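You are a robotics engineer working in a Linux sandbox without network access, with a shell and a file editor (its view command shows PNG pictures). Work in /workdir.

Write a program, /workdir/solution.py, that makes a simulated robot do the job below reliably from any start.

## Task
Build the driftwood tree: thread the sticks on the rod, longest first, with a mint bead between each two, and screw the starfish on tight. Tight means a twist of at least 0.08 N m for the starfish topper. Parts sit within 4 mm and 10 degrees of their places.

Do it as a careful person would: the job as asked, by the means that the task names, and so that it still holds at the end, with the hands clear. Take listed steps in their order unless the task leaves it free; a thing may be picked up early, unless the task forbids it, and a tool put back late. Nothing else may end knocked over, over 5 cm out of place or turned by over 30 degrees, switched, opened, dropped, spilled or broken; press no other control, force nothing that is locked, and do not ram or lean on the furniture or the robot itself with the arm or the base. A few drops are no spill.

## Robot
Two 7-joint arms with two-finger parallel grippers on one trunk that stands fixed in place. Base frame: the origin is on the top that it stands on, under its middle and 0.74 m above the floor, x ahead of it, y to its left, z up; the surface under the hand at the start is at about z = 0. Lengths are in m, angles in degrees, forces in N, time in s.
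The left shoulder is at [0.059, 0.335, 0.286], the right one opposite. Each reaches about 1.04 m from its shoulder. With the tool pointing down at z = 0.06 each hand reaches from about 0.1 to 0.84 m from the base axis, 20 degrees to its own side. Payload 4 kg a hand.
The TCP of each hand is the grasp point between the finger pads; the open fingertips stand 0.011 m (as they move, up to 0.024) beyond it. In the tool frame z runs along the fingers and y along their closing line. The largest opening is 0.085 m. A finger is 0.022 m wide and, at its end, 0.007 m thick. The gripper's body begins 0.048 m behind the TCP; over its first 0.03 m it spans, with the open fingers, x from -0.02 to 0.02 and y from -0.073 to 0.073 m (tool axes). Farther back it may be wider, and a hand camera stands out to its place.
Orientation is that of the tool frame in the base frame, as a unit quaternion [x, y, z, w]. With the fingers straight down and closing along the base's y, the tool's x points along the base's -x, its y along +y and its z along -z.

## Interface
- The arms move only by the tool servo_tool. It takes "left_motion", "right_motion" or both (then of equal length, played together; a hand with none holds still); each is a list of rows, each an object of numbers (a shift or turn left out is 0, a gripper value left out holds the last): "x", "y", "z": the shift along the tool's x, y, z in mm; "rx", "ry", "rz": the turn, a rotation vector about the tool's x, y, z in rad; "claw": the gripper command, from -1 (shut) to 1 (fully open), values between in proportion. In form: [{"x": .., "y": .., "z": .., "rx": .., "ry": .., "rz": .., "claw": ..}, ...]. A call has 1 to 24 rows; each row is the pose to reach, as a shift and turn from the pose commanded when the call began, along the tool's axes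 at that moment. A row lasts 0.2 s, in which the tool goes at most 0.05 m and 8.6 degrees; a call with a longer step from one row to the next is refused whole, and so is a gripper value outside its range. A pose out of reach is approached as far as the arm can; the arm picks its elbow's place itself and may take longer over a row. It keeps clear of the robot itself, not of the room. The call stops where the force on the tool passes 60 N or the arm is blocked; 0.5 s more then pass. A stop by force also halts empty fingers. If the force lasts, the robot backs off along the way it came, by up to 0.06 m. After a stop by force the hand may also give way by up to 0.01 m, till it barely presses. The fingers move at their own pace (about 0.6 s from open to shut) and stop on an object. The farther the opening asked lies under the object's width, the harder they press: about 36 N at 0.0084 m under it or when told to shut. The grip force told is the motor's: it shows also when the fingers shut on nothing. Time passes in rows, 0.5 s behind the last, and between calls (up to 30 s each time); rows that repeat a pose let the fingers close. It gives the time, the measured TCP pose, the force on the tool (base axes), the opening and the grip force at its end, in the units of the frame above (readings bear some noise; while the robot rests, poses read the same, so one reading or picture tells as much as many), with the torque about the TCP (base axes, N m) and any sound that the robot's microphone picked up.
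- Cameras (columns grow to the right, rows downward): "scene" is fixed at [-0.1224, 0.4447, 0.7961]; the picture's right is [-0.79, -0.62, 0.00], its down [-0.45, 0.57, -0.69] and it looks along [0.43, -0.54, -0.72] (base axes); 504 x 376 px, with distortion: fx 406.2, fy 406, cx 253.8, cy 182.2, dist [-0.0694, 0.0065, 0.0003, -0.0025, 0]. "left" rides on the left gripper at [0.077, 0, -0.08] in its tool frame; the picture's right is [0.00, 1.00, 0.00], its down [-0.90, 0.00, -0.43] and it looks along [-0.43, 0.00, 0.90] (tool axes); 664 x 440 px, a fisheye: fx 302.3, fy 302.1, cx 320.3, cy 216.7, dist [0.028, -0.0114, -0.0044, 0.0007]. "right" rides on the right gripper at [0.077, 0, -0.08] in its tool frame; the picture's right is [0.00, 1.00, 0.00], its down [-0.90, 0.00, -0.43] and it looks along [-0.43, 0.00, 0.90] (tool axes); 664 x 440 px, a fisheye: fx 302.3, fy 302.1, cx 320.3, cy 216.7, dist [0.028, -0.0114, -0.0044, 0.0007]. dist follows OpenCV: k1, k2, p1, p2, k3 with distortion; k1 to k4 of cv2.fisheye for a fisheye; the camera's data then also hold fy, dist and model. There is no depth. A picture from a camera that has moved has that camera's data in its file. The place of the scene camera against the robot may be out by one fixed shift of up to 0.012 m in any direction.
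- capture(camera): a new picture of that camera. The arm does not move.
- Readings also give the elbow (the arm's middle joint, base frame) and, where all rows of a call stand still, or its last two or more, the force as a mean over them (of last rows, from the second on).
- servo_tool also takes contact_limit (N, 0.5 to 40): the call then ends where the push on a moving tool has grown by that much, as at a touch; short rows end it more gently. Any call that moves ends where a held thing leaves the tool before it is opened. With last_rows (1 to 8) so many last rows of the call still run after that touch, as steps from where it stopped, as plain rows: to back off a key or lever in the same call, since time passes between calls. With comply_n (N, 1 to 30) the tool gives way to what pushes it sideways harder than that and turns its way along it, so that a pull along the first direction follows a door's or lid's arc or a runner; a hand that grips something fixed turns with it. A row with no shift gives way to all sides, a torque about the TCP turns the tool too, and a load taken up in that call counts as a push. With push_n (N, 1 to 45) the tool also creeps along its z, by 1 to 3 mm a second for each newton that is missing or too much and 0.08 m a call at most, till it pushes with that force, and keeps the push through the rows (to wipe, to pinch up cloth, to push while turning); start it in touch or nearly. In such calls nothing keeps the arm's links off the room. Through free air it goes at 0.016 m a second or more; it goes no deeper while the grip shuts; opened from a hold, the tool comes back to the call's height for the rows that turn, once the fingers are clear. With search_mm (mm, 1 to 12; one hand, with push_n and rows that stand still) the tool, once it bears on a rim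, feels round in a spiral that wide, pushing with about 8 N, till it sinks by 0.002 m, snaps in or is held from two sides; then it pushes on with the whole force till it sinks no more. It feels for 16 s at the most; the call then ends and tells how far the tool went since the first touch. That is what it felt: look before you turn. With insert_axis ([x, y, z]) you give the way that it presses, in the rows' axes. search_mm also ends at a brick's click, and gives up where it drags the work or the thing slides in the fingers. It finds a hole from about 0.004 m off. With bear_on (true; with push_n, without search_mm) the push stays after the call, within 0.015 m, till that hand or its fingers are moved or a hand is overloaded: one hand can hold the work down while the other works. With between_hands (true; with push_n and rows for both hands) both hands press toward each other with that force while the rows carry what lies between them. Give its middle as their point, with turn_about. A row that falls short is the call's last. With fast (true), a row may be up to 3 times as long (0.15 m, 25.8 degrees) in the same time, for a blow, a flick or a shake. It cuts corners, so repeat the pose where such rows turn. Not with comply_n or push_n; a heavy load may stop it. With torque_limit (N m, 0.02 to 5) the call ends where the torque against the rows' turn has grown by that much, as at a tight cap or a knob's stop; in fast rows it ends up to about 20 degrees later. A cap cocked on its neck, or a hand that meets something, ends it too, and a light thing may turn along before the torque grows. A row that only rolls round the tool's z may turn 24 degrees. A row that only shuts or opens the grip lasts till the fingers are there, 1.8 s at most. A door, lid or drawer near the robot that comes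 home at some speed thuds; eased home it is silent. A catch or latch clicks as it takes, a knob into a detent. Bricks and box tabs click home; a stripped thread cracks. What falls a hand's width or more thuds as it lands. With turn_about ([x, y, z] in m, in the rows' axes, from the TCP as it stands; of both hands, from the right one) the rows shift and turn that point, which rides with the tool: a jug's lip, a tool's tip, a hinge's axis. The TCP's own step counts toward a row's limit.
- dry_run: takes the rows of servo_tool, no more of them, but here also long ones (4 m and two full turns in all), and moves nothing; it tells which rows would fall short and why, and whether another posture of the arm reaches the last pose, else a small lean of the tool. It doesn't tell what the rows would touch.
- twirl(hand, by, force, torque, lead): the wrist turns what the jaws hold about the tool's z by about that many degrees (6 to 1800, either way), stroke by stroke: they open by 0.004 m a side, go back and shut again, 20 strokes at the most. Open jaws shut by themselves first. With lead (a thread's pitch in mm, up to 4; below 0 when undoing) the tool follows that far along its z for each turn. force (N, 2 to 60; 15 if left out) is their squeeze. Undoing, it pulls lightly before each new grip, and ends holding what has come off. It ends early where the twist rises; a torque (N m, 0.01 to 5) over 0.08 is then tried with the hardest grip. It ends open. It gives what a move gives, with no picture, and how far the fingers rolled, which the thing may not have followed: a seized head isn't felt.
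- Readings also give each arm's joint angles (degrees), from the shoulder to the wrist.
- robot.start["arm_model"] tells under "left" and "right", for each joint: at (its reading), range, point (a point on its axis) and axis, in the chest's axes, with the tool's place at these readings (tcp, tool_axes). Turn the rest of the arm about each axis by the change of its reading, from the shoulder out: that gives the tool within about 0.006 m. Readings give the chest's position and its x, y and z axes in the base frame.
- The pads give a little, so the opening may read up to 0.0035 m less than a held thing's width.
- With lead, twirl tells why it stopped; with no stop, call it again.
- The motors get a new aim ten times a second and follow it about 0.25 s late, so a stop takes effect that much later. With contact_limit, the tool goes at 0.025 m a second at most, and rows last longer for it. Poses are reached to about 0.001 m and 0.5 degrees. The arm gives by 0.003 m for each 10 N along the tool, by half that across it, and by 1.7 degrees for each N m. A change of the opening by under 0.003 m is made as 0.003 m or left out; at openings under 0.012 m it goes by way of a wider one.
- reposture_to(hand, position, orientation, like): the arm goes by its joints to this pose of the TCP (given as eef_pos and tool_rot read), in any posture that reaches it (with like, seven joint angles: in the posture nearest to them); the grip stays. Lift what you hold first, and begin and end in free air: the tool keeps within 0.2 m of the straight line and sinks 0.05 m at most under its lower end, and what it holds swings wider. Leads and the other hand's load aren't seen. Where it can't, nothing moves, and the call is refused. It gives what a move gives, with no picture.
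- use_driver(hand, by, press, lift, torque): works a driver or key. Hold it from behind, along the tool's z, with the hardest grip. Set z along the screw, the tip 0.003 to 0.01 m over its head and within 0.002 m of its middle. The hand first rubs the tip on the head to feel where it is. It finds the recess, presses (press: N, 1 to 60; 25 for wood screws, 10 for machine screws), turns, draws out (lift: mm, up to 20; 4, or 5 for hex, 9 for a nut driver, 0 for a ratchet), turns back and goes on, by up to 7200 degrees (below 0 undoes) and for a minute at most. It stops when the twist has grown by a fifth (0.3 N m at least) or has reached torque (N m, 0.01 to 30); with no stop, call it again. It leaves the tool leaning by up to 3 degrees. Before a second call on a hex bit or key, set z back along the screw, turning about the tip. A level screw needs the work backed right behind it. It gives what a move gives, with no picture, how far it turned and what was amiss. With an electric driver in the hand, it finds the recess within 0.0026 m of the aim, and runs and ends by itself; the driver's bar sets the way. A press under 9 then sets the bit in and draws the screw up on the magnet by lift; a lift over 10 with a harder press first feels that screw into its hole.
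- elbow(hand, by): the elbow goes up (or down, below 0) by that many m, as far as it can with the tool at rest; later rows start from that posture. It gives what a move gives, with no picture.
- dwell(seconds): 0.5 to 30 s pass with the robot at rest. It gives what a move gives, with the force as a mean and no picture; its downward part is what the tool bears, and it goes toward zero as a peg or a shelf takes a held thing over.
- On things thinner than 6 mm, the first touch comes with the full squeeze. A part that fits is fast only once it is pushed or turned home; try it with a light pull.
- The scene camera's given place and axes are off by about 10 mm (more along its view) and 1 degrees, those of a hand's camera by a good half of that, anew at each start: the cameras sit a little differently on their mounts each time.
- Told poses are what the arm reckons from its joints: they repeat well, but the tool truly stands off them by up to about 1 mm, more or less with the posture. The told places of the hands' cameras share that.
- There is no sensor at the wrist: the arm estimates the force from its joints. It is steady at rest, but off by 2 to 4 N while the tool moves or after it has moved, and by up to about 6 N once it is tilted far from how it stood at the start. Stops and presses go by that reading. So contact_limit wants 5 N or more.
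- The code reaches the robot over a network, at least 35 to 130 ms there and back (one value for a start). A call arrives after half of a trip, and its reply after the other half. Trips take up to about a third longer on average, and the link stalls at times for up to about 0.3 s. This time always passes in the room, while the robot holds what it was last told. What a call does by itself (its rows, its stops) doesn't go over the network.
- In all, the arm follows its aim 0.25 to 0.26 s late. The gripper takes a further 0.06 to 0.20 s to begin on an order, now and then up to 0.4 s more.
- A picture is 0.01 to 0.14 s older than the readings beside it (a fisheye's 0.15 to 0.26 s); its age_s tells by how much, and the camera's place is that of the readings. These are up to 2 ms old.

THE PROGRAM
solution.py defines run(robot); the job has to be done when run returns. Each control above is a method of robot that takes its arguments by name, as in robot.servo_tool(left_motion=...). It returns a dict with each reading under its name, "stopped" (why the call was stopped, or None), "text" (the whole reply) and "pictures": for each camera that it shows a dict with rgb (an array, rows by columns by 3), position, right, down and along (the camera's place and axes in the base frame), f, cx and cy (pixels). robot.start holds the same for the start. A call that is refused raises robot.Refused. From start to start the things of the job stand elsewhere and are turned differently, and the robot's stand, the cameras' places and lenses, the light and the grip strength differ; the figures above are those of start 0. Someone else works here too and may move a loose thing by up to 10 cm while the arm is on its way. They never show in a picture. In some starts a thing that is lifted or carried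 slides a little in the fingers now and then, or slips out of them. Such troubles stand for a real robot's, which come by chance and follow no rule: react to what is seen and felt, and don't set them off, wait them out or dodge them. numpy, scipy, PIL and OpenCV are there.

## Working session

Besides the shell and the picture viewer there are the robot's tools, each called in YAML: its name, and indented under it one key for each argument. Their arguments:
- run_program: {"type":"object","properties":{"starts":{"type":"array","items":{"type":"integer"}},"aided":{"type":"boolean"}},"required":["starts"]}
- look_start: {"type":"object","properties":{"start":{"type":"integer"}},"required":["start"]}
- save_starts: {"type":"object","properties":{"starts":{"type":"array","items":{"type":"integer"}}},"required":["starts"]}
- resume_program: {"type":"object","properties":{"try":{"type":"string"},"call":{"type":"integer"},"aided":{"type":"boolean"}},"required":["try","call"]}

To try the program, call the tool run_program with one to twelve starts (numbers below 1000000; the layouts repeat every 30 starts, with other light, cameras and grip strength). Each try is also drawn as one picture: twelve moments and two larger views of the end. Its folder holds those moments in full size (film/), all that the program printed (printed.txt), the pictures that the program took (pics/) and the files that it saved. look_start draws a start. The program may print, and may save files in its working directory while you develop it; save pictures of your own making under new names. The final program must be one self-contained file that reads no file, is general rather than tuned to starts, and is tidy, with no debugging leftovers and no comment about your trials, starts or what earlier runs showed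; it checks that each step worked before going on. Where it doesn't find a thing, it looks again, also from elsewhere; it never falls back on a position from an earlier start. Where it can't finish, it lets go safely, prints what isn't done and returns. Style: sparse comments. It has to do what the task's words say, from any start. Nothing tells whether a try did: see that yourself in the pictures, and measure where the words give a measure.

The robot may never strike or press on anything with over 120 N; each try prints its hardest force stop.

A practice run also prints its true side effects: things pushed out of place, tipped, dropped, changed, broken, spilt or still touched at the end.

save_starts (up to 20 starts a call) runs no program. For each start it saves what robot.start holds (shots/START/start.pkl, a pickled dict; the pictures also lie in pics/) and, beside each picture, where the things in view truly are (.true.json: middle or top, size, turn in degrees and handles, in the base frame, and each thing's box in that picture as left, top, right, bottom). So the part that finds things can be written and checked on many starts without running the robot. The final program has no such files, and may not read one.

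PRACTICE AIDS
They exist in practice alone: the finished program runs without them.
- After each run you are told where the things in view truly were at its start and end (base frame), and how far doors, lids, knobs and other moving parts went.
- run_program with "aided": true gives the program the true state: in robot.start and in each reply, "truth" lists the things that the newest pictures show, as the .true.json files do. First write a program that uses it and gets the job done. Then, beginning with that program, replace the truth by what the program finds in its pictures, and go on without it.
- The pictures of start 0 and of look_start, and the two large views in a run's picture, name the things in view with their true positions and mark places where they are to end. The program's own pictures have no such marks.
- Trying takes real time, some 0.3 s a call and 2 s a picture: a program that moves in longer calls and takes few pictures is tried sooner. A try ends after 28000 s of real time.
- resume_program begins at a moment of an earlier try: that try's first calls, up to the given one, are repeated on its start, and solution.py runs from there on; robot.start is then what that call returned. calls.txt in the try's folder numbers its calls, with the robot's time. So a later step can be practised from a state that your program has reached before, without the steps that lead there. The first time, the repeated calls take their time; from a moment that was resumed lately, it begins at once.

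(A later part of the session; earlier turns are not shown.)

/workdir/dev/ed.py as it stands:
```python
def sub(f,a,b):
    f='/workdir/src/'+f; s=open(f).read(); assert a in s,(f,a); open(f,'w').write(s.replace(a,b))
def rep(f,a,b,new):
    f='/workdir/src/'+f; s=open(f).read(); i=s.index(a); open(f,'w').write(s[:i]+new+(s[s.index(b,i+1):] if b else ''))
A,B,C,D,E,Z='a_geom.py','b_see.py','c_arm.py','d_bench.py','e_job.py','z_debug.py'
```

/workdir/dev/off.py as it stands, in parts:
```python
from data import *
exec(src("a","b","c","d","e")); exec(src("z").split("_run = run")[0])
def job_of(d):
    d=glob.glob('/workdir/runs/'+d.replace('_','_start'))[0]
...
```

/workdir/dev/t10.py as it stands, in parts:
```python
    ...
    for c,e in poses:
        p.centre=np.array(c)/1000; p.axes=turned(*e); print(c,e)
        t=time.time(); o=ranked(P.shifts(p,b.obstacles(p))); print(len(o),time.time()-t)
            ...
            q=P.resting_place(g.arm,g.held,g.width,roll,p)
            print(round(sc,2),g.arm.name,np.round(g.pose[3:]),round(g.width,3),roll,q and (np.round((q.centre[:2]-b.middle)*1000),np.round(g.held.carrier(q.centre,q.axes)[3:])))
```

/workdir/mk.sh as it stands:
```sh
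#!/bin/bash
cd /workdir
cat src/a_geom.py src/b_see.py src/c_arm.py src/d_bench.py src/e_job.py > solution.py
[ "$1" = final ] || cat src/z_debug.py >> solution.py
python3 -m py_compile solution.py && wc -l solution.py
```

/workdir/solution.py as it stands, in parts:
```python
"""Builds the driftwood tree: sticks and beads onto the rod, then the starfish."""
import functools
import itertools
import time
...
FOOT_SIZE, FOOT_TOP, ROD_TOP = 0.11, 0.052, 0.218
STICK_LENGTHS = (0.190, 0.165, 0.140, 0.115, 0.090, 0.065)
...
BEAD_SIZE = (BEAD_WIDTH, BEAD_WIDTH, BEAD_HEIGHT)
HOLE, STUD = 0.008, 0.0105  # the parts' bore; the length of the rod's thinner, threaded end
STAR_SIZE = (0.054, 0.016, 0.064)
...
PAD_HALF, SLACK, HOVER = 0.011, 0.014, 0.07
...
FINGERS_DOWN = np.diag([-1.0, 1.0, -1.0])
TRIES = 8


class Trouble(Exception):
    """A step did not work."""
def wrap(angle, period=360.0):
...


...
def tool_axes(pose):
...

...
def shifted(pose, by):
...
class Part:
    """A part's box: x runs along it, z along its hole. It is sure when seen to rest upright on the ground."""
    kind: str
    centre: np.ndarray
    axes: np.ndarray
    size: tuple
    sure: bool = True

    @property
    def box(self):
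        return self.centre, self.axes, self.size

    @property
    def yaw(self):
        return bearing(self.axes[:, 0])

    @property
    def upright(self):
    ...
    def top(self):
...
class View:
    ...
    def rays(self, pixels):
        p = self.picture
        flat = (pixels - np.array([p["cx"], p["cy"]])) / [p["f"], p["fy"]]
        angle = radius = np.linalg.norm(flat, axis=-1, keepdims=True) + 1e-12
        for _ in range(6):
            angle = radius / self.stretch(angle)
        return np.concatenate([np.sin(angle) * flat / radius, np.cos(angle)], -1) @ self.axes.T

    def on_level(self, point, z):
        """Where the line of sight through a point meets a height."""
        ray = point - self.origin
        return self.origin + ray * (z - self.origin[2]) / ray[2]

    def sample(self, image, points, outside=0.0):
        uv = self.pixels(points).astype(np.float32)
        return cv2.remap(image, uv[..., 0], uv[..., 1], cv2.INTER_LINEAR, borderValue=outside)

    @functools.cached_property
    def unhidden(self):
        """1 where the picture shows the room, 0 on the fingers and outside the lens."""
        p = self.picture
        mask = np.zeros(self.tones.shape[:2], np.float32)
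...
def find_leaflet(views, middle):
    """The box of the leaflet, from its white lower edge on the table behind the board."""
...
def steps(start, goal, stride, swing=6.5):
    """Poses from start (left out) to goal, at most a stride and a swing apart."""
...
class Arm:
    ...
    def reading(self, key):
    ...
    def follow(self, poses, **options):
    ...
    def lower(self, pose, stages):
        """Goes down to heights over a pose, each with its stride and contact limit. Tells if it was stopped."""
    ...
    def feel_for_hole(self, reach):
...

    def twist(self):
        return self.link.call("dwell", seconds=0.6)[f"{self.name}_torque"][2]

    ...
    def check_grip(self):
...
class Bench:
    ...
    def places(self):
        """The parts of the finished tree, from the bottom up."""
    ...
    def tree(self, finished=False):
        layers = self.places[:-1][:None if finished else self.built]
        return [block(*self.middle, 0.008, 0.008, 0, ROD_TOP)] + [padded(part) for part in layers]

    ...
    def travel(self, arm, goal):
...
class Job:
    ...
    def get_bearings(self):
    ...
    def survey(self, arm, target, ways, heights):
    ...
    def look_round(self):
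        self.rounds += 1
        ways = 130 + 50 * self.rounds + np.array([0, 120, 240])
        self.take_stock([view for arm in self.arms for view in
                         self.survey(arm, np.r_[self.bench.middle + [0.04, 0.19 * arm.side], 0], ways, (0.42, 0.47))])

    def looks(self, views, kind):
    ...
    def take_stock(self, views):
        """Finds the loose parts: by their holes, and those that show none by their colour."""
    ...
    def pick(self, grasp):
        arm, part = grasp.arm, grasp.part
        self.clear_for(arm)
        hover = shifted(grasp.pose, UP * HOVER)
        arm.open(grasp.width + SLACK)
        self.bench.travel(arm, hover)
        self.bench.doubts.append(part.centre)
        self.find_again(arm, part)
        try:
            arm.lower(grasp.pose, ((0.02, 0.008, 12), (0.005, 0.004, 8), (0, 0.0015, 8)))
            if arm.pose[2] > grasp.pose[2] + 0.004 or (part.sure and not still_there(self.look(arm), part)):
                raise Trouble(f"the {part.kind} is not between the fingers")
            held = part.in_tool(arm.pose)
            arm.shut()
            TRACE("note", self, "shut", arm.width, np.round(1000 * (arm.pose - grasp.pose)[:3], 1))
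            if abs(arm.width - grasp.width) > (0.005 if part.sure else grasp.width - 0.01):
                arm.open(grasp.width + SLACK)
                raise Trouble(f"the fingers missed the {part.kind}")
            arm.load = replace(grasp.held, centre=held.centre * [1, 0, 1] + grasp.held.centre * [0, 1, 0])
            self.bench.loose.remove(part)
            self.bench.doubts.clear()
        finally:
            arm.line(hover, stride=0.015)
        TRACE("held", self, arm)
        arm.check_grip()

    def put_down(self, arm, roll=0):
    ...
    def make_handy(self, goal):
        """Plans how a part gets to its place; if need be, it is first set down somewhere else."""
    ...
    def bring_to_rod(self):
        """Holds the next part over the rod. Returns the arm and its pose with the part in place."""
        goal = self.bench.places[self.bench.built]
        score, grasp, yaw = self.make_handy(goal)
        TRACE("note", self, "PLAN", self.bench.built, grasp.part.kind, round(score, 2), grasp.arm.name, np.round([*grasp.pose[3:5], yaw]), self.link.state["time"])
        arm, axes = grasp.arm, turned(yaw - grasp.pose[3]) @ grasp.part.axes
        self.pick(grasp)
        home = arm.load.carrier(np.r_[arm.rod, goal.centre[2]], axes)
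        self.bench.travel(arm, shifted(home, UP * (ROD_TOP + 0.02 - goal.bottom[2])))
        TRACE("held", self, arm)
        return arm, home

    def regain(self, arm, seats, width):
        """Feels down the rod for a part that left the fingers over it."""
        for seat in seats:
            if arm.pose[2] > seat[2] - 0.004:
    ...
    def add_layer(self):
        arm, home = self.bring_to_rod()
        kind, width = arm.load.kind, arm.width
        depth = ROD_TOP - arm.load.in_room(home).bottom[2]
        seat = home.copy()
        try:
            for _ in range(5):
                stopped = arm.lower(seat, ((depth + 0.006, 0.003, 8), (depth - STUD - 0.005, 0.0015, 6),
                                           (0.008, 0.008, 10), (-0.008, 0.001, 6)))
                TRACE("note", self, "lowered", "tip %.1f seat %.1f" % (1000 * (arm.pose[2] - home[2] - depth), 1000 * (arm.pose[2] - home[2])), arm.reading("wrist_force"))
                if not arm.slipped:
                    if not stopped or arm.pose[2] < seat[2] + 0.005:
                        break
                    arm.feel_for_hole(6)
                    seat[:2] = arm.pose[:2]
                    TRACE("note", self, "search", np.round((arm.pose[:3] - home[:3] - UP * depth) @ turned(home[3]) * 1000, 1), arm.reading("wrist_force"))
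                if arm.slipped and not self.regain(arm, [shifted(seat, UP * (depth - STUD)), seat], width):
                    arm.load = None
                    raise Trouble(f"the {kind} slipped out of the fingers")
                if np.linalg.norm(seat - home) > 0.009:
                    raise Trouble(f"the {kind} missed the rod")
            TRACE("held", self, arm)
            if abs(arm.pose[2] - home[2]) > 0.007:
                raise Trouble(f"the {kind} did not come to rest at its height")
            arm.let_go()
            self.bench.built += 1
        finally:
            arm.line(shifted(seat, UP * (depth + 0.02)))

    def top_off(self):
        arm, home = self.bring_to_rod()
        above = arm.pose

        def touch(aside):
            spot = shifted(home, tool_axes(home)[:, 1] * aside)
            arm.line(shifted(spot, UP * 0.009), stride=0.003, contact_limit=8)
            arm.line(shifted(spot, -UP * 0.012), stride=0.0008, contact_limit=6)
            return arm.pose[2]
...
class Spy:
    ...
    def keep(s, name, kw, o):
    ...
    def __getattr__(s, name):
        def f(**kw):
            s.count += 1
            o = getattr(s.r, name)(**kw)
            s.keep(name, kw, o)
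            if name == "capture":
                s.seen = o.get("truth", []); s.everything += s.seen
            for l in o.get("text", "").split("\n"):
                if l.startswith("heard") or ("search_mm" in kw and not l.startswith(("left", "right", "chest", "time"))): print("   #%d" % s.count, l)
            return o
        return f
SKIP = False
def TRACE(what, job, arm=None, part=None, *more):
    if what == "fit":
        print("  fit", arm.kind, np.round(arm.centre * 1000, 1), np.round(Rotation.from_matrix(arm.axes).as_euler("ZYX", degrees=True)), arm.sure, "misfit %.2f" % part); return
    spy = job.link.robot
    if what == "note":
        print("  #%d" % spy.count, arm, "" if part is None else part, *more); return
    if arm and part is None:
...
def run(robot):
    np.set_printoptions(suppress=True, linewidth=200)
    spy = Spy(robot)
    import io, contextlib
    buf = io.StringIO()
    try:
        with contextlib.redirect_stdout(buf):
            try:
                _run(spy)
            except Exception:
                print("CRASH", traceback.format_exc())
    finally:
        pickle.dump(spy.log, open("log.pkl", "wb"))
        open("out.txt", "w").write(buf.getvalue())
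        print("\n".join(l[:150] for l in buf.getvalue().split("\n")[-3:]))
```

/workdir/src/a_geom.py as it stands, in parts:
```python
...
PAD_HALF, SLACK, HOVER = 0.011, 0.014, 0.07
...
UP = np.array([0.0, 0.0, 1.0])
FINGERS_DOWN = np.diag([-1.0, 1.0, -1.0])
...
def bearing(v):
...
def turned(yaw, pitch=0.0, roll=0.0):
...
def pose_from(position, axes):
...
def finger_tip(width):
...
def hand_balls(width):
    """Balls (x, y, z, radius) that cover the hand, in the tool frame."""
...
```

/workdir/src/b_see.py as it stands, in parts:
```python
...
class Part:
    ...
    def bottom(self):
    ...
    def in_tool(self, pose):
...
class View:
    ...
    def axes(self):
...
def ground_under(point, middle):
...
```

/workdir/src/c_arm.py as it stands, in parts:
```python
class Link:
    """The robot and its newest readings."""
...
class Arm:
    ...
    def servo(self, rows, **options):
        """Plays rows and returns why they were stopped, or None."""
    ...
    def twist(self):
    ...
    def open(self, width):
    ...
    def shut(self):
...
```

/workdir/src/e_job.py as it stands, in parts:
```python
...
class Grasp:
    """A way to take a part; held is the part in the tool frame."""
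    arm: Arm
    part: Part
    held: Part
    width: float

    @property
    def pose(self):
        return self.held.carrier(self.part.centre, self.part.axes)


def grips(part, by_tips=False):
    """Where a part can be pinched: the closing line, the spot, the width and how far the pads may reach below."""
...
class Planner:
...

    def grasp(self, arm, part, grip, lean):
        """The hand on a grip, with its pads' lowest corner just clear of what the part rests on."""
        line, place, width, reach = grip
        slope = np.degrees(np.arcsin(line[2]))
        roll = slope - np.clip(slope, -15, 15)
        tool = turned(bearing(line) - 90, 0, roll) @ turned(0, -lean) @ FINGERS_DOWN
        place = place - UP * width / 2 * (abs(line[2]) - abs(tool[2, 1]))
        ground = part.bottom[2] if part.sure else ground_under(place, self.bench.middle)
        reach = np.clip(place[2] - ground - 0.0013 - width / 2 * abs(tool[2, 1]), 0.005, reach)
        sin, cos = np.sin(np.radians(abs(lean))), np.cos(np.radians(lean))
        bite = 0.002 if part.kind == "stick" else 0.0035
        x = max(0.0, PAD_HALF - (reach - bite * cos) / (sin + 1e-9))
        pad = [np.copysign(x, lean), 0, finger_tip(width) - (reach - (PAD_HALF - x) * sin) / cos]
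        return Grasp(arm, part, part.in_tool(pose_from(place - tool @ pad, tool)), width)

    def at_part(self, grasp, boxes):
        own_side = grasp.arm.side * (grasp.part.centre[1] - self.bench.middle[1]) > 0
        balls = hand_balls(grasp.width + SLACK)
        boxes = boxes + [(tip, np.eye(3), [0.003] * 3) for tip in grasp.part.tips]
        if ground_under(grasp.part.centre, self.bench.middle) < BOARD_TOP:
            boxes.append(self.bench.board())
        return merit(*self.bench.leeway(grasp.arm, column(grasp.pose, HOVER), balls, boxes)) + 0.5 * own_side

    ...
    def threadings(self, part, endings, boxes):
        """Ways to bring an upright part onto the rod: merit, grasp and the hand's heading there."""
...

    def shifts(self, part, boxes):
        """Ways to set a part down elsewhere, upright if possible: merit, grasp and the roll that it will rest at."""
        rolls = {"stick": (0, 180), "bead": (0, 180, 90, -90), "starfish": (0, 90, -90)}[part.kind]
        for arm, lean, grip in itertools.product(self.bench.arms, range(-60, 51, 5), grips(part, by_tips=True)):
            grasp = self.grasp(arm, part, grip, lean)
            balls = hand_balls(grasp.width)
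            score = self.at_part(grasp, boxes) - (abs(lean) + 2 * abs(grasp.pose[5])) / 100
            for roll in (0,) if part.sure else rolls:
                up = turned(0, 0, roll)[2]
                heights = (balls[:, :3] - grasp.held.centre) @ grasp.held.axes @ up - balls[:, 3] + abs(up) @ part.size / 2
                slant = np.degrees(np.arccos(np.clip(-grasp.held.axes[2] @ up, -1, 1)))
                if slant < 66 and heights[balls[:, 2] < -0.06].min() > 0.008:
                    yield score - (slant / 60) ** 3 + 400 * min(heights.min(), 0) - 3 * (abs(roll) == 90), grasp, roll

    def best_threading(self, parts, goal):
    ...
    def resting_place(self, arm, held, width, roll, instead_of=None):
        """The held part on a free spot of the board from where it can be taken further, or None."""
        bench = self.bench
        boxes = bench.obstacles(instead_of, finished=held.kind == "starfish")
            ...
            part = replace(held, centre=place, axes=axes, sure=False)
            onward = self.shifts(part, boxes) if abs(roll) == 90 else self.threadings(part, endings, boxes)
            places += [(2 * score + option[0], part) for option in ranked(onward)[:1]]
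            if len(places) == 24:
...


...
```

```bash
cd /workdir/dev; cat > e2.py <<'EOF'
from ed import *
sub(E,'''    """A way to take a part; held is the part in the tool frame."""
    arm: Arm
    part: Part
    held: Part
    width: float
''','''    """A way to take a part. held is the part in the tool frame, bite how far inside their edges the pads touch it."""
    arm: Arm
    part: Part
    held: Part
    width: float
    bite: float
''')
rep(E,'    def grasp(self','    def at_part','''    def grasp(self, arm, part, grip, lean, aside=0.0):
        """The hand on a grip, with its pads' lowest corner just clear of what the part rests on."""
        line, place, width, reach = grip
        slope = np.degrees(np.arcsin(line[2]))
        tool = turned(bearing(line) - 90, 0, slope - np.clip(slope, -15, 15)) @ turned(0, -lean) @ FINGERS_DOWN
        place = place - UP * width / 2 * (abs(line[2]) - abs(tool[2, 1]))
        ground = part.bottom[2] if part.sure else ground_under(place, self.bench.middle)
        reach = np.clip(place[2] - ground - 0.0013 - width / 2 * abs(tool[2, 1]), 0.005, reach)
        sin, cos = np.sin(np.radians(abs(lean))), np.cos(np.radians(lean))
        least_bite = 0.002 if part.kind == "stick" else 0.0035
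        x = max(0.0, PAD_HALF - (reach - least_bite * cos) / (sin + 1e-9)) + aside
        bite = (reach - (PAD_HALF - x) * sin) / cos
        pad = [x if lean >= 0 else -x, 0, finger_tip(width) - bite]
        return Grasp(arm, part, part.in_tool(pose_from(place - tool @ pad, tool)), width, min(bite, PAD_HALF - abs(x)))

''')
rep(E,'        for arm, lean, grip in itertools.product(self.bench.arms, range(-60','            for roll in (0,) if','''        for choice in itertools.product(self.bench.arms, [part], grips(part, by_tips=True), range(-60, 51, 5), (0, 0.005, -0.005)):
            grasp = self.grasp(*choice)
            if grasp.bite < 0.0019:
                continue
            balls = hand_balls(grasp.width)
            score = self.at_part(grasp, boxes) + 300 * min(grasp.bite, 0.007) - abs(grasp.pose[4:]) @ [0.01, 0.02]
''')
EOF
python3 e2.py; python3 t10.py
```

```text
Still running in the background as job /tmp/bash_jobs.1000/30ab9c8380d0 (pid 4074).
```

```bash
cat /tmp/bash_jobs.1000/30ab9c8380d0/stdout /tmp/bash_jobs.1000/30ab9c8380d0/stderr; top -bn1 | head -15
```

```text
top - 06:23:03 up  2:29,  0 users,  load average: 1.00, 0.91, 0.65
Tasks: 82 total, 2 running, 80 sleep, 0 d-sleep, 0 stopped, 0 zombie
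%Cpu(s): 50.0 us,  0.0 sy,  0.0 ni, 50.0 id,  0.0 wa,  0.0 hi,  0.0 si,  0.0 st 
MiB Mem :   3984.7 total,   3699.8 free,    356.6 used,    104.6 buff/cache     
MiB Swap:      0.0 total,      0.0 free,      0.0 used.   3628.1 avail Mem 

  PID USER      PR  NI    VIRT    RES    SHR S  %CPU  %MEM     TIME+ COMMAND
 4078 agent     20   0  498400  99064  50324 R  99.3   2.4   9:45.26 python3.13
    1 root      10 -10   65980  13688  10128 S   0.0   0.3   0:23.54 process_a+
    2 root      20   0       0      0      0 S   0.0   0.0   0:00.00 kthreadd
    3 root      20   0       0      0      0 S   0.0   0.0   0:00.00 pool_work+
    4 root       0 -20       0      0      0 I   0.0   0.0   0:00.00 kworker/R+
    5 root       0 -20       0      0      0 I   0.0   0.0   0:00.00 kworker/R+
    6 root       0 -20       0      0      0 I   0.0   0.0   0:00.00 kworker/R+
    7 root       0 -20       0      0      0 I   0.0   0.0   0:00.00 kworker/R+
```

```bash
kill -- -$(cat /tmp/bash_jobs.1000/30ab9c8380d0/pid); cd /workdir/dev; timeout -s INT 40 python3 -u t10.py 2>&1 | tail -30
```

```text
(427.6, 75.3, 27.6) (80, 14, 57)
20 3.2445592880249023
Traceback (most recent call last):
  File "/workdir/dev/t10.py", line 19, in <module>
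    q=P.resting_place(g.arm,g.held,g.width,roll,p)
  File "<string>", line 1052, in resting_place
  File "<string>", line 937, in ranked
  File "<string>", line 937, in <genexpr>
  File "<string>", line 1009, in shifts
  File "<string>", line 981, in at_part
  File "<string>", line 839, in leeway
  File "<string>", line 144, in box_gaps
KeyboardInterrupt
```

```bash
cd /workdir/dev; cat > e3.py <<'EOF'
from ed import *
sub(E,'''            onward = self.shifts(part, boxes) if abs(roll) == 90 else self.threadings(part, endings, boxes)
''','''            onward = self.threadings(part, endings, boxes) if part.upright else [[0]]
''')
EOF
python3 e3.py; timeout 200 python3 -u t10.py
```

```text
(427.6, 75.3, 27.6) (80, 14, 57)
20 2.945345401763916
-3.27 left [-10.  30.  -0.] 0.035 90 (array([ 100., -140.]), array([-157.,   -4.,   12.]))
-3.57 right [-10.  30.  -0.] 0.035 90 (array([ 100., -140.]), array([-157.,   -4.,   12.]))
-3.88 right [-10.  25.  -0.] 0.035 90 (array([100.,  80.]), array([159.,  -9.,  12.]))
-3.91 right [170. -25.   0.] 0.035 90 (array([100.,  80.]), array([-21.,   9., -12.]))
-3.96 right [170. -30.   0.] 0.035 90 (array([100.,  80.]), array([-22.,   4., -12.]))
-4.0 left [-10.  25.  -0.] 0.035 90 (array([ 100., -140.]), array([174.,  -9.,  12.]))
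(426, 74.6, 27.5) (74, 22, 54)
2 2.9518442153930664
-5.09 right [ -9.  45. -10.] 0.035 90 (array([ 100., -140.]), array([79.,  8., 12.]))
-5.55 right [171. -45.  10.] 0.035 90 (array([100.,  80.]), array([-26.,  -8., -12.]))
(384.2, -110, 19.2) (148, -10, 94)
664 2.203429937362671
2.06 right [-85.  45.   0.] 0.035 0 (array([ 100., -140.]), array([157., -38.,  48.]))
1.92 right [-85.  40.   0.] 0.035 0 (array([ 100., -140.]), array([147., -42.,  51.]))
1.76 right [-85.  35.   0.] 0.035 0 (array([ 100., -160.]), array([152., -45.,  55.]))
1.67 right [-85.  50.   0.] 0.035 0 (array([ 100., -140.]), array([152., -35.,  45.]))
1.56 left [-85.  45.   0.] 0.035 0 (array([ 100., -140.]), array([142., -38.,  48.]))
1.42 left [-85.  40.   0.] 0.035 0 None
(478.9, -123.2, 25.1) (80, 16, 58)
26 3.0125744342803955
-3.08 right [-9. 35. -1.] 0.035 90 (array([ 100., -140.]), array([-159.,    2.,   13.]))
-3.09 right [-9. 30. -1.] 0.035 90 (array([ 100., -140.]), array([-172.,   -3.,   13.]))
-3.58 left [-9. 35. -1.] 0.035 90 (array([ 100., -140.]), array([-159.,    2.,   13.]))
-3.59 left [171. -30.   1.] 0.035 90 (array([-100.,  -80.]), array([173.,   3., -13.]))
-3.59 left [-9. 30. -1.] 0.035 90 (array([ 100., -140.]), array([-157.,   -3.,   13.]))
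-3.67 right [-9. 40. -1.] 0.035 90 (array([ -20., -140.]), array([110.,   7.,  13.]))
(475.4, -111.7, 8.5) (149, 9, 95)
0 2.115823745727539
```

```bash
cd /workdir/dev; cat > e3.py <<'EOF'
from ed import *
sub(E,'''        tool = turned(bearing(line) - 90, 0, slope - np.clip(slope, -15, 15)) @ turned(0, -lean) @ FINGERS_DOWN
''','''        give = 5 if part.kind == "starfish" else 15
        tool = turned(bearing(line) - 90, 0, slope - np.clip(slope, -give, give)) @ turned(0, -lean) @ FINGERS_DOWN
''')
sub(E,"0.0013 - width / 2 * abs(tool[2, 1])","0.0013 - (width / 2 + 0.007) * abs(tool[2, 1])")
sub(E,"(0, 0.005, -0.005)","np.arange(-2, 3) * 0.003")
EOF
python3 e3.py; sed -i 's/round(g.width,3),roll,q/round(g.width,3),round(g.bite*1000,1),roll,q/' t10.py; timeout 200 python3 -u t10.py
```

```text
(427.6, 75.3, 27.6) (80, 14, 57)
57 4.938276052474976
-1.07 right [176. -35.  11.] 0.035 5.6 90 (array([100.,  80.]), array([-18.,  -2.,  -4.]))
-1.12 right [173. -20.  10.] 0.035 4.5 90 (array([ 100., -140.]), array([-2., 13., -4.]))
-1.12 right [ -7.  20. -10.] 0.035 4.5 90 (array([100.,  80.]), array([163., -13.,   4.]))
-1.13 right [ -5.  30. -10.] 0.035 5.8 90 (array([100.,  80.]), array([147.,  -3.,   4.]))
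-1.13 right [175. -30.  10.] 0.035 5.8 90 (array([100.,  80.]), array([-33.,   3.,  -4.]))
-1.19 right [ -5.  30. -10.] 0.035 4.0 90 (array([ 100., -140.]), array([-153.,   -3.,    4.]))
(426, 74.6, 27.5) (74, 22, 54)
83 4.505784034729004
-1.0 right [176. -33.  20.] 0.035 5.4 90 (array([100.,  80.]), array([-18.,   1.,  -4.]))
-1.0 right [ -4.  33. -20.] 0.035 5.4 90 (array([ 100., -140.]), array([117.,  -1.,   4.]))
-1.06 right [172. -24.  19.] 0.035 3.5 90 (array([ 100., -140.]), array([-2., 11., -4.]))
-1.06 right [ -8.  24. -19.] 0.035 3.5 90 (array([100.,  80.]), array([163., -11.,   4.]))
-1.09 right [174. -29.  19.] 0.035 3.5 90 (array([100.,  80.]), array([-33.,   6.,  -4.]))
-1.09 right [ -6.  29. -19.] 0.035 3.5 90 (array([100.,  80.]), array([147.,  -6.,   4.]))
(384.2, -110, 19.2) (148, -10, 94)
1128 3.4853408336639404
2.03 right [-80.  45.  -8.] 0.035 3.5 0 (array([ 100., -140.]), array([145., -36.,  46.]))
1.93 right [-81.  40.  -7.] 0.035 3.5 0 (array([ 100., -140.]), array([150., -39.,  49.]))
1.79 right [-82.  35.  -7.] 0.035 3.5 0 (array([ 100., -160.]), array([155., -42.,  52.]))
1.58 right [-79.  50.  -8.] 0.035 3.5 0 (array([ 100., -140.]), array([141., -32.,  44.]))
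1.53 left [-80.  45.  -8.] 0.035 3.5 0 (array([ 100., -140.]), array([145., -36.,  46.]))
1.43 left [-81.  40.  -7.] 0.035 3.5 0 (array([ 100., -140.]), array([135., -39.,  49.]))
(478.9, -123.2, 25.1) (80, 16, 58)
100 4.592467784881592
-0.04 right [ -2.  34. -13.] 0.035 5.6 90 (array([ 100., -140.]), array([117.,   3.,   4.]))
-0.17 right [ -4.  29. -13.] 0.035 5.2 90 (array([100.,  80.]), array([148.,  -2.,   4.]))
-0.2 right [ -1.  39. -14.] 0.035 5.9 90 (array([ 100., -140.]), array([117.,   8.,   4.]))
-0.49 right [173. -15.  11.] 0.035 4.1 90 (array([ 100., -140.]), array([149.,  17.,  -4.]))
-0.49 right [ -7.  15. -11.] 0.035 4.1 90 (array([ 100., -140.]), array([179., -17.,   4.]))
-0.55 right [175. -25.  12.] 0.035 5.5 90 (array([100.,  80.]), array([-32.,   7.,  -4.]))
(475.4, -111.7, 8.5) (149, 9, 95)
0 3.3570308685302734
```

```bash
cd /workdir/dev; cat > e3.py <<'EOF'
from ed import *
sub(E,"    def shifts(self, part, boxes):","    def shifts(self, part, boxes, leans=range(-60, 51, 5), asides=(-0.006, -0.003, 0, 0.003, 0.006)):")
sub(E,"range(-60, 51, 5), np.arange(-2, 3) * 0.003)","leans, asides)")
sub(E,"if part.upright else [[0]]","if part.upright else self.shifts(part, boxes, (-45, 45), (0,))")
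sub(E,'''                slant = np.degrees(np.arccos(np.clip(-grasp.held.axes[2] @ up, -1, 1)))
                if slant < 66 and heights[balls[:, 2] < -0.06].min() > 0.008:
                    yield score - (slant / 60) ** 3 + 400 * min(heights.min(), 0) - 3 * (abs(roll) == 90), grasp, roll
''','''                _, sideways, down = -grasp.held.axes @ up
                if down > 0.4 and heights[balls[:, 2] < -0.06].min() > 0.008:
                    awkward = 4 * (1 - down) ** 2 + abs(sideways) - 400 * min(heights.min(), 0)
                    yield score - awkward - 4 * (abs(roll) == 90), grasp, roll
''')
EOF
python3 e3.py; sed -i 's/p.axes=turned(\*e); print(c,e)/p.axes=turned(*e); print(c,e); b.leaflet=(b.leaflet[0]+[0.017*(c[2]<10),0,0],*b.leaflet[1:])/; s/o\[:6\]/o[:3]/' t10.py; timeout 200 python3 -u t10.py
```

```text
(427.6, 75.3, 27.6) (80, 14, 57)
57 4.898829221725464
-2.14 right [176. -35.  11.] 0.035 5.6 90 (array([ 100., -140.]), array([-108.,   -2.,   -4.]))
-2.19 right [173. -20.  10.] 0.035 4.5 90 (array([ 100., -140.]), array([-107.,   13.,   -4.]))
-2.19 right [ -7.  20. -10.] 0.035 4.5 90 (array([ 100., -140.]), array([178., -13.,   4.]))
(426, 74.6, 27.5) (74, 22, 54)
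83 4.2740092277526855
-2.07 right [176. -33.  20.] 0.035 5.4 90 (array([ 100., -140.]), array([-108.,    1.,   -4.]))
-2.07 right [ -4.  33. -20.] 0.035 5.4 90 (array([ 100., -140.]), array([87., -1.,  4.]))
-2.13 right [172. -24.  19.] 0.035 3.5 90 (array([ 100., -140.]), array([-107.,   11.,   -4.]))
(384.2, -110, 19.2) (148, -10, 94)
1128 3.4216694831848145
1.48 right [-80.  45.  -8.] 0.035 3.5 0 (array([ 100., -140.]), array([145., -36.,  46.]))
1.34 right [-81.  40.  -7.] 0.035 3.5 0 (array([ 100., -140.]), array([150., -39.,  49.]))
1.17 right [-82.  35.  -7.] 0.035 3.5 0 (array([ 100., -160.]), array([155., -42.,  52.]))
(478.9, -123.2, 25.1) (80, 16, 58)
100 4.48457407951355
-1.12 right [ -2.  34. -13.] 0.035 5.6 90 (array([ 100., -140.]), array([87.,  3.,  4.]))
-1.25 right [ -4.  29. -13.] 0.035 5.2 90 (array([ 100., -140.]), array([88., -2.,  4.]))
-1.28 right [ -1.  39. -14.] 0.035 5.9 90 (array([ 40., 280.]), array([-3.,  8.,  4.]))
(475.4, -111.7, 8.5) (149, 9, 95)
30 3.3175923824310303
-1.64 right [167. -10.   3.] 0.054 2.4 90 (array([100.,  80.]), array([167.,  -3.,  -5.]))
-1.86 right [-13.  10.  -3.] 0.054 2.4 90 (array([ 40., 280.]), array([2., 3., 5.]))
-1.95 right [-14.   5.  -2.] 0.054 3.5 90 (array([ 40., 280.]), array([-42.,  -2.,   5.]))
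```

```bash
cd /workdir; cat src/a_geom.py src/b_see.py src/c_arm.py > solution.py; cat >> solution.py <<'EOF'
def run(robot):
    link=Link(robot); arm=Arm(link,'right')
    def show(tag):
        o=link.state; st=o['stopped']; T={t['name'][:5]+str(t['size'][0]):(t['centre'][2],t['yaw']) for t in o.get('truth',[]) if 'star' in t['name'] or 'foot' in t['name'] or abs(t['size'][0]-0.065)<.002}
        tz=o['right_torque'][2]; ex=[x for x in o['text'].split('\n') if not x.startswith(('left','right','chest','time'))]
        print(tag,round(arm.pose[3],1),arm.width,tz,arm.twist(),T,ex)
    arm.servo([dict(rz=np.radians(5*i)) for i in range(1,13)]); show('60')
    for k in range(5):
        arm.servo([dict(rz=np.radians(3*i)) for i in range(1,4)]); show('9')
    for k in range(14):
        arm.servo([dict(rz=np.radians(1*i)) for i in range(1,4)]); show('3')
        if arm.width>0.0175: break
    arm.open(0.08); show('open')
    arm.servo([dict(rz=-np.radians(6*i)) for i in range(1,4)]); arm.shut(); show('shut')
    for k in range(8):
        arm.servo([dict(rz=-np.radians(1*i)) for i in range(1,5)]); show('-4')
    for k in range(3):
        arm.servo([dict(rz=np.radians(1.5*i)) for i in range(1,25)],torque_limit=0.45); show('slow')
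    arm.open(0.08); show('open')
EOF
```

```text
(no output)
```

resume_program:
  try: "019_start63"
  call: 335
  aided: true

```text
start 63: the program ran to its end; ended at 855 s after 69 calls; force stops 0; side effects: none; picture: runs/020_start63/film.png
truly, at the start (base frame, m): driftwood stick middle [0.293, 0.195, 0.019], turned -88.0 degrees; mint barrel bead middle [0.358, -0.205, 0.02], turned -90.0 degrees; driftwood stick middle [0.237, -0.235, 0.019], turned -92.0 degrees; mint barrel bead middle [0.358, -0.26, 0.02], turned -90.0 degrees; driftwood stick middle [0.409, 0.185, 0.019], turned -93.0 degrees; mint barrel bead middle [0.371, -0.332, 0.02], turned 2.0 degrees; driftwood stick middle [0.233, 0.18, 0.019], turned -87.0 degrees; mint barrel bead middle [0.413, -0.23, 0.02], turned -90.0 degrees; driftwood stick middle [0.298, -0.255, 0.019], turned -86.0 degrees; mint barrel bead middle [0.401, -0.289, 0.02], turned -169.0 degrees; driftwood stick middle [0.351, 0.13, 0.019], turned -93.0 degrees; starfish topper middle [0.43, -0.117, 0.044], turned 176.0 degrees; driftwood tree leaflet middle [0.574, -0.038, 0.133], turned -90.0 degrees; slate tree foot middle [0.318, -0.02, 0.115], turned -90.0 degrees; driftwood project board middle [0.318, -0.02, 0.011], turned -90.0 degrees
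truly, at the end (base frame, m): driftwood stick middle [0.318, -0.019, 0.059], turned -84.0 degrees; mint barrel bead middle [0.318, -0.02, 0.073], turned -94.0 degrees; driftwood stick middle [0.317, -0.019, 0.087], turned -115.0 degrees; mint barrel bead middle [0.318, -0.019, 0.102], turned -93.0 degrees; driftwood stick middle [0.319, -0.019, 0.116], turned -71.0 degrees; mint barrel bead middle [0.318, -0.02, 0.189], turned 18.0 degrees; driftwood stick middle [0.318, -0.021, 0.145], turned -101.0 degrees; mint barrel bead middle [0.318, -0.019, 0.131], turned -90.0 degrees; driftwood stick middle [0.318, -0.02, 0.174], turned -65.0 degrees; mint barrel bead middle [0.318, -0.02, 0.16], turned -170.0 degrees; driftwood stick middle [0.318, -0.02, 0.203], turned -99.0 degrees; starfish topper middle [0.318, -0.02, 0.242], turned 19.0 degrees; slate tree foot middle [0.318, -0.02, 0.115], turned -90.0 degrees; driftwood project board middle [0.318, -0.02, 0.011], turned -90.0 degrees; driftwood tree leaflet middle [0.574, -0.038, 0.133], turned -90.0 degrees
 -91.0)} []
3 178.5 0.0161 0.92 0.85 {'drift0.065': (0.203, -99.0), 'starf0.054': (0.242, 16.0), 'slate0.11': (0.115, -91.0)} []
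3 175.2 0.0164 0.8 0.52 {'drift0.065': (0.203, -99.0), 'starf0.054': (0.242, 12.0), 'slate0.11': (0.115, -91.0)} []
3 172.5 0.0164 0.73 0.53 {'drift0.065': (0.203, -100.0), 'starf0.054': (0.242, 10.0), 'slate0.11': (0.115, -91.0)} []
3 169.4 0.0164 0.74 0.5 {'drift0.065': (0.203, -100.0), 'starf0.054': (0.242, 7.0), 'slate0.11': (0.115, -91.0)} []
open 168.2 0.0809 0.08 0.07 {'drift0.065': (0.203, -100.0), 'starf0.054': (0.242, 7.0), 'slate0.11': (0.115, -91.0)} []
shut -173.8 0.0161 0.04 0.06 {'drift0.065': (0.203, -100.0), 'starf0.054': (0.242, 7.0), 'slate0.11': (0.115, -91.0)} []
-4 -169.9 0.0161 -0.09 -0.01 {'drift0.065': (0.203, -100.0), 'starf0.054': (0.242, 7.0), 'slate0.11': (0.115, -91.0)} []
-4 -166.0 0.0161 -0.08 -0.02 {'drift0.065': (0.203, -100.0), 'starf0.054': (0.242, 7.0), 'slate0.11': (0.115, -91.0)} []
-4 -161.9 0.0156 0.1 0.1 {'drift0.065': (0.203, -100.0), 'starf0.054': (0.242, 7.0), 'slate0.11': (0.115, -91.0)} []
-4 -158.2 0.0156 -0.1 -0.04 {'drift0.065': (0.203, -100.0), 'starf0.054': (0.242, 7.0), 'slate0.11': (0.115, -91.0)} []
-4 -154.7 0.0161 -0.3 -0.18 {'drift0.065': (0.203, -99.0), 'starf0.054': (0.242, 9.0), 'slate0.11': (0.115, -90.0)} []
-4 -150.7 0.0164 -0.39 -0.11 {'drift0.065': (0.203, -98.0), 'starf0.054': (0.242, 12.0), 'slate0.11': (0.115, -89.0)} []
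-4 -146.6 0.0164 -0.5 -0.23 {'drift0.065': (0.203, -98.0), 'starf0.054': (0.242, 16.0), 'slate0.11': (0.115, -89.0)} []
-4 -142.4 0.0164 -0.45 -0.14 {'drift0.065': (0.203, -98.0), 'starf0.054': (0.242, 20.0), 'slate0.11': (0.115, -89.0)} []
slow -145.8 0.0156 0.02 0.01 {'drift0.065': (0.203, -98.0), 'starf0.054': (0.242, 21.0), 'slate0.11': (0.115, -89.0)} ['stopped in row 4 (right hand): the torque grew by the amount asked; the commanded pose is now the measured one']
slow -176.8 0.0161 0.06 0.04 {'drift0.065': (0.203, -98.0), 'starf0.054': (0.242, 20.0), 'slate0.11': (0.115, -90.0)} ['stopped in row 22 (right hand): the torque grew by the amount asked; the commanded pose is now the measured one']
slow -177.4 0.0161 0.0 0.08 {'drift0.065': (0.203, -99.0), 'starf0.054': (0.242, 18.0), 'slate0.11': (0.115, -90.0)} ['stopped in row 3 (right hand): the torque grew by the amount asked; the commanded pose is now the measured one']
open -177.0 0.0803 0.18 0.18 {'drift0.065': (0.203, -99.0), 'starf0.054': (0.242, 19.0), 'slate0.11': (0.115, -90.0)} []
```

```bash
cd /workdir; head -22 runs/020_start63/printed.txt | sed "s/'drift0.065'//; s/'starf0.054'//; s/'slate0.11'//"
```

```text
60 -104.8 0.0161 0.23 0.18 {: (0.203, -97.0), : (0.242, 77.0), : (0.115, -90.0)} []
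9 -113.7 0.0161 0.18 0.12 {: (0.203, -97.0), : (0.242, 68.0), : (0.115, -90.0)} []
9 -122.4 0.0161 0.32 0.21 {: (0.203, -97.0), : (0.242, 60.0), : (0.115, -90.0)} []
9 -131.6 0.0156 0.32 0.23 {: (0.203, -97.0), : (0.242, 57.0), : (0.115, -90.0)} []
9 -140.2 0.0156 0.42 0.38 {: (0.203, -97.0), : (0.242, 53.0), : (0.115, -90.0)} []
9 -149.1 0.0156 0.21 0.1 {: (0.203, -97.0), : (0.242, 45.0), : (0.115, -90.0)} []
3 -152.1 0.0156 0.37 0.21 {: (0.203, -97.0), : (0.242, 43.0), : (0.115, -90.0)} []
3 -155.0 0.0156 0.38 0.24 {: (0.203, -97.0), : (0.242, 40.0), : (0.115, -90.0)} []
3 -158.0 0.0156 0.49 0.33 {: (0.203, -98.0), : (0.242, 38.0), : (0.115, -90.0)} []
3 -161.2 0.0156 0.53 0.36 {: (0.203, -98.0), : (0.242, 35.0), : (0.115, -90.0)} []
3 -164.3 0.0161 0.67 0.48 {: (0.203, -98.0), : (0.242, 32.0), : (0.115, -90.0)} []
3 -167.0 0.0161 0.59 0.42 {: (0.203, -98.0), : (0.242, 29.0), : (0.115, -90.0)} []
3 -170.1 0.0161 0.52 0.33 {: (0.203, -98.0), : (0.242, 26.0), : (0.115, -90.0)} []
3 -172.7 0.0161 0.56 0.37 {: (0.203, -99.0), : (0.242, 24.0), : (0.115, -91.0)} []
3 -176.0 0.0161 0.52 0.34 {: (0.203, -99.0), : (0.242, 21.0), : (0.115, -91.0)} []
3 -178.9 0.0161 0.65 0.5 {: (0.203, -99.0), : (0.242, 18.0), : (0.115, -91.0)} []
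3 178.5 0.0161 0.92 0.85 {: (0.203, -99.0), : (0.242, 16.0), : (0.115, -91.0)} []
3 175.2 0.0164 0.8 0.52 {: (0.203, -99.0), : (0.242, 12.0), : (0.115, -91.0)} []
3 172.5 0.0164 0.73 0.53 {: (0.203, -100.0), : (0.242, 10.0), : (0.115, -91.0)} []
3 169.4 0.0164 0.74 0.5 {: (0.203, -100.0), : (0.242, 7.0), : (0.115, -91.0)} []
open 168.2 0.0809 0.08 0.07 {: (0.203, -100.0), : (0.242, 7.0), : (0.115, -91.0)} []
shut -173.8 0.0161 0.04 0.06 {: (0.203, -100.0), : (0.242, 7.0), : (0.115, -91.0)} []
```

```bash
cd /workdir/dev; cat > e4.py <<'EOF'
from ed import *
sub(A,"TRIES = 8\n",'''STROKE_ENDS = {"left": 30, "right": 135}  # the yaw at which a half turn of the starfish ends
TIGHT = 0.45  # N m; the arm's own estimate wavers by up to 0.3 while it turns
TRIES = 8
''')
sub(A,"import functools\n","import contextlib\nimport functools\n")
sub(A,"HOLE, STUD = 0.008, 0.0105  # the parts' bore; the length of the rod's thinner, threaded end",
      "HOLE, STUD, PITCH = 0.008, 0.0105, 0.001  # STUD is the length of the rod's thinner, threaded end")
rep(C,"    def twist(self):","    @property\n    def slipped",'''    def touch(self, pose, height):
        """Comes down on a pose from a height over it. Returns the hand's z where it is stopped."""
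        self.line(shifted(self.pose, UP * max(0, pose[2] + height - self.pose[2])))
        self.line(shifted(pose, UP * height), stride=0.003, contact_limit=8)
        self.lower(pose, [(-0.012, 0.0008, 6)])
        self.check_grip()
        return self.pose[2]

    def screw(self, angle, stride):
        """Turns clockwise about the rod. Tells if the twist stopped it."""
        axis = np.r_[self.rod - self.pose[:2], 0] @ tool_axes(self.pose)
        angles = np.linspace(0, angle, round(angle / stride) + 1)[1:]
        stopped = self.servo([{"rz": np.radians(a), "z": 1000 * PITCH * a / 360} for a in angles],
                             torque_limit=TIGHT, turn_about=axis.tolist())
        if stopped and "torque" not in stopped:
            raise Trouble(f"the {self.name} hand was stopped: {stopped}")
        return bool(stopped)

''')
sub(E,'''        self.take_stock([view for arm in self.arms for view in
                         self.survey(arm, np.r_[self.bench.middle + [0.04, 0.19 * arm.side], 0], ways, (0.42, 0.47))])
''','''        views = [view for arm in self.arms for view in
                 self.survey(arm, np.r_[self.bench.middle + [0.04, 0.19 * arm.side], 0], ways, (0.42, 0.47))]
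        with contextlib.suppress(Trouble):
            leaflet = find_leaflet(views, self.bench.middle)
            TRACE("note", self, "leaflet", np.round(1000 * (leaflet[0] - self.bench.leaflet[0])), round(1000 * (leaflet[2][1] - self.bench.leaflet[2][1])))
            if abs(leaflet[2][1] - self.bench.leaflet[2][1]) < 0.03:
                self.bench.leaflet = leaflet
        self.take_stock(views)
''')
sub(E,'''            if abs(arm.width - grasp.width) > (0.005 if part.sure else grasp.width - 0.01):''',
'''            if abs(arm.width - grasp.width) > (0.005 if part.sure or part.kind == "starfish" else grasp.width - 0.01):''')
sub(E,'''        self.bench.travel(arm, shifted(home, UP * (ROD_TOP + 0.02 - goal.bottom[2])))
''','''        try:
            self.bench.travel(arm, shifted(home, UP * (ROD_TOP + 0.02 - goal.bottom[2])))
        except Trouble:
            # What slips right over the rod may well be on it.
            if not arm.slipped or np.linalg.norm(arm.pose[:2] - home[:2]) > 0.008:
                raise
''')
rep(E,"            for _ in range(5):\n                stopped = arm.lower(seat",'''            TRACE("held", self, arm)
            if abs(arm.pose[2] - home[2])''','''            for _ in range(6):
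                if arm.slipped and not self.regain(arm, [shifted(seat, UP * (depth - STUD)), seat], width):
                    arm.load = None
                    raise Trouble(f"the {kind} slipped out of the fingers")
                stopped = arm.lower(seat, ((depth + 0.006, 0.003, 8), (depth - STUD - 0.005, 0.0015, 6),
                                           (0.008, 0.008, 10), (-0.008, 0.001, 6)))
                TRACE("note", self, "lowered", "tip %.1f seat %.1f" % (1000 * (arm.pose[2] - home[2] - depth), 1000 * (arm.pose[2] - home[2])), arm.reading("wrist_force"))
                if arm.slipped:
                    continue
                if not stopped or arm.pose[2] < seat[2] + 0.005:
                    break
                arm.feel_for_hole(6)
                seat[:2] = arm.pose[:2]
                TRACE("note", self, "search", np.round((arm.pose[:3] - home[:3] - UP * depth) @ turned(home[3]) * 1000, 1), arm.reading("wrist_force"))
                if np.linalg.norm(seat - home) > 0.009:
                    raise Trouble(f"the {kind} missed the rod")
''')
rep(E,"    def top_off(self):",None,'''    def seat_starfish(self, arm, home):
        """Brings the socket over the rod's end: it then sits lower than it does on its rim."""
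        arm.check_grip()
        rim = arm.touch(shifted(home, 0.0055 * tool_axes(home)[:, 1]), 0.009)
        sunk = rim - arm.touch(home, 0.009)
        TRACE("note", self, "rim %.1f sunk %.1f" % (1000 * (rim - home[2]), 1000 * sunk))
        for _ in range(2):
            if sunk < 0.002:
                arm.feel_for_hole(6)
                TRACE("note", self, "search", np.round((arm.pose[:3] - [*home[:2], rim]) @ turned(home[3]) * 1000, 1), arm.reading("wrist_force"))
                sunk = rim - arm.touch(arm.pose, 0.002)
                TRACE("note", self, "sunk %.1f" % (1000 * sunk))
        TRACE("held", self, arm)
        if not 0.002 <= sunk < 0.0055:
            raise Trouble("the starfish did not go onto the rod")

    def tighten(self, arm):
        """Gives the starfish half turns until its twist stops the hand twice in a row."""
        turn, stopped = 0, False
        while turn < 360 * STUD / PITCH:
            yaw = arm.pose[3]
            room = wrap(yaw - STROKE_ENDS[arm.name] - 90) + 90
            if stopped:
                if arm.screw(20, stride=1.5):
                    TRACE("note", self, "tight", turn, wrap(yaw - arm.pose[3]))
                    return turn
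                stopped = False
            elif room > 15:
                stopped = arm.screw(min(room, 180), stride=7.5)
                TRACE("note", self, "stroke", round(turn), stopped, np.round(arm.pose * [1000, 1000, 1000, 1, 1, 1], 1), arm.reading("wrist_force"), arm.reading("joint angles")[6])
            else:
                arm.open(0.08)
                arm.follow(steps(arm.pose, np.r_[arm.rod, arm.pose[2], yaw + 180, 0, 0], 0.01, 7.6))
                arm.shut()
                if abs(arm.width - STAR_SIZE[1]) > 0.004:
                    raise Trouble("the starfish did not stay on the rod")
                continue
            turn += wrap(yaw - arm.pose[3] - 90) + 90
        raise Trouble("the starfish turns without getting tight")

    def top_off(self):
        arm, home = self.bring_to_rod()
        try:
            self.seat_starfish(arm, home)
            arm.load = None
            if self.tighten(arm) < 360 * 0.7 * (ROD_TOP - 0.003 - self.bench.places[-2].top[2]) / PITCH:
                raise Trouble("the starfish jams above the top stick")
            self.bench.built += 1
        finally:
            if arm.load is None:
                arm.open(0.08)
            arm.line(shifted(arm.pose, UP * HOVER))

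    def insist(self, step):
        """Does a step; after a trouble it frees the hands, looks round and begins the step anew."""
        for tries_left in reversed(range(TRIES)):
            try:
                if tries_left < TRIES - 1:
                    self.free_hands()
                    self.look_round()
                return step()
            except Trouble as trouble:
                TRACE("note", self, "TROUBLE", trouble)
                if not tries_left:
                    raise

    def free_hands(self):
        for arm in self.arms:
            if arm.load is not None:
                arm.shut()
                if not arm.slipped:
                    self.put_down(arm)
            arm.load = None

    def build(self):
        bench = self.bench
        # The starfish must not stand where the branches will cover it.
        self.insist(lambda: self.make_handy(bench.places[-1]))
        while bench.built < len(bench.places) - 1:
            self.insist(self.add_layer)
        self.insist(self.top_off)

    def run(self):
        try:
            self.get_bearings()
            self.build()
            print("The tree is built and the starfish is tight.")
        except Trouble as trouble:
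            layers = 2 * len(STICK_LENGTHS) - 1
            print(f"Not done: {layers - self.bench.built} of {layers} sticks and beads, and the starfish, because {trouble}.")
        if self.bench.leaflet is not None:
            for step in (self.free_hands, *(functools.partial(self.park, arm) for arm in self.arms)):
                with contextlib.suppress(Trouble):
                    step()


def run(robot):
    Job(robot).run()
''')
sub(D,"        layers = self.places[:-1][:None if finished else self.built]\n","        layers = self.places[:-1 if finished else self.built]\n")
sub(Z,"SKIP = False\n",'''DROPS, RESUME, FAKE = {}, None, None
''')
sub(Z,'''            s.count += 1
            o = getattr(s.r, name)(**kw)
''','''            s.count += 1
            where = [f.name for f in traceback.extract_stack()]
            how = DROPS.get(s.job.bench.built)
            key = [k for k in kw if k.endswith("_motion")]
            if how and key and "follow" in where and any(a.load is not None for a in s.job.arms) and "pick" not in where and "make_handy" not in where:
                how[0] -= 1
                if how[0] < 0:
                    del DROPS[s.job.bench.built]
                    rows = kw[key[0]]
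                    s.r.servo_tool(**{**kw, key[0]: rows[:max(1, int(len(rows) * how[1]))]})
                    s.r.servo_tool(**{key[0]: [{"claw": 0.6}] * 2})
                    o = dict(s.r.servo_tool(**{key[0]: [{"claw": -1 if how[2] else -0.75}] * 2}), stopped="FAKE the held thing left the tool")
                    s.count += 2; s.keep(name, kw, o); print("  #%d DROP" % s.count, where[-6:-3])
                    return o
            o = getattr(s.r, name)(**kw)
''')
sub(Z,"                _run(spy)\n",'''                spy.job = job = Job(spy)
                setup(job)
                job.run()
''')
sub(Z,"_run = run\n",'''def setup(job):
    if RESUME:
        def bearings():
            b = job.bench; b.middle, b.leaflet, b.built, arms = pickle.loads(RESUME)
            for a, (a.mount, a.rod, a.board_tone) in zip(job.arms, arms): pass
            job.look_round()
        job.get_bearings = bearings
    if FAKE: FAKE(job)
_run = run
''')
EOF
python3 e4.py; cat > resume.py <<'EOF'
from off import *
# resume.py 019_63 built  -> appends the calibration of that run to solution.py
job,V,first,L=job_of(sys.argv[1]); b=job.bench
open('/workdir/solution.py','a').write('\nRESUME = %r\n'%pickle.dumps((b.middle,b.leaflet,int(sys.argv[2]),[(a.mount,a.rod,a.board_tone) for a in job.arms])))
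EOF
cd ..; ./mk.sh
```

```text
1514 solution.py
```

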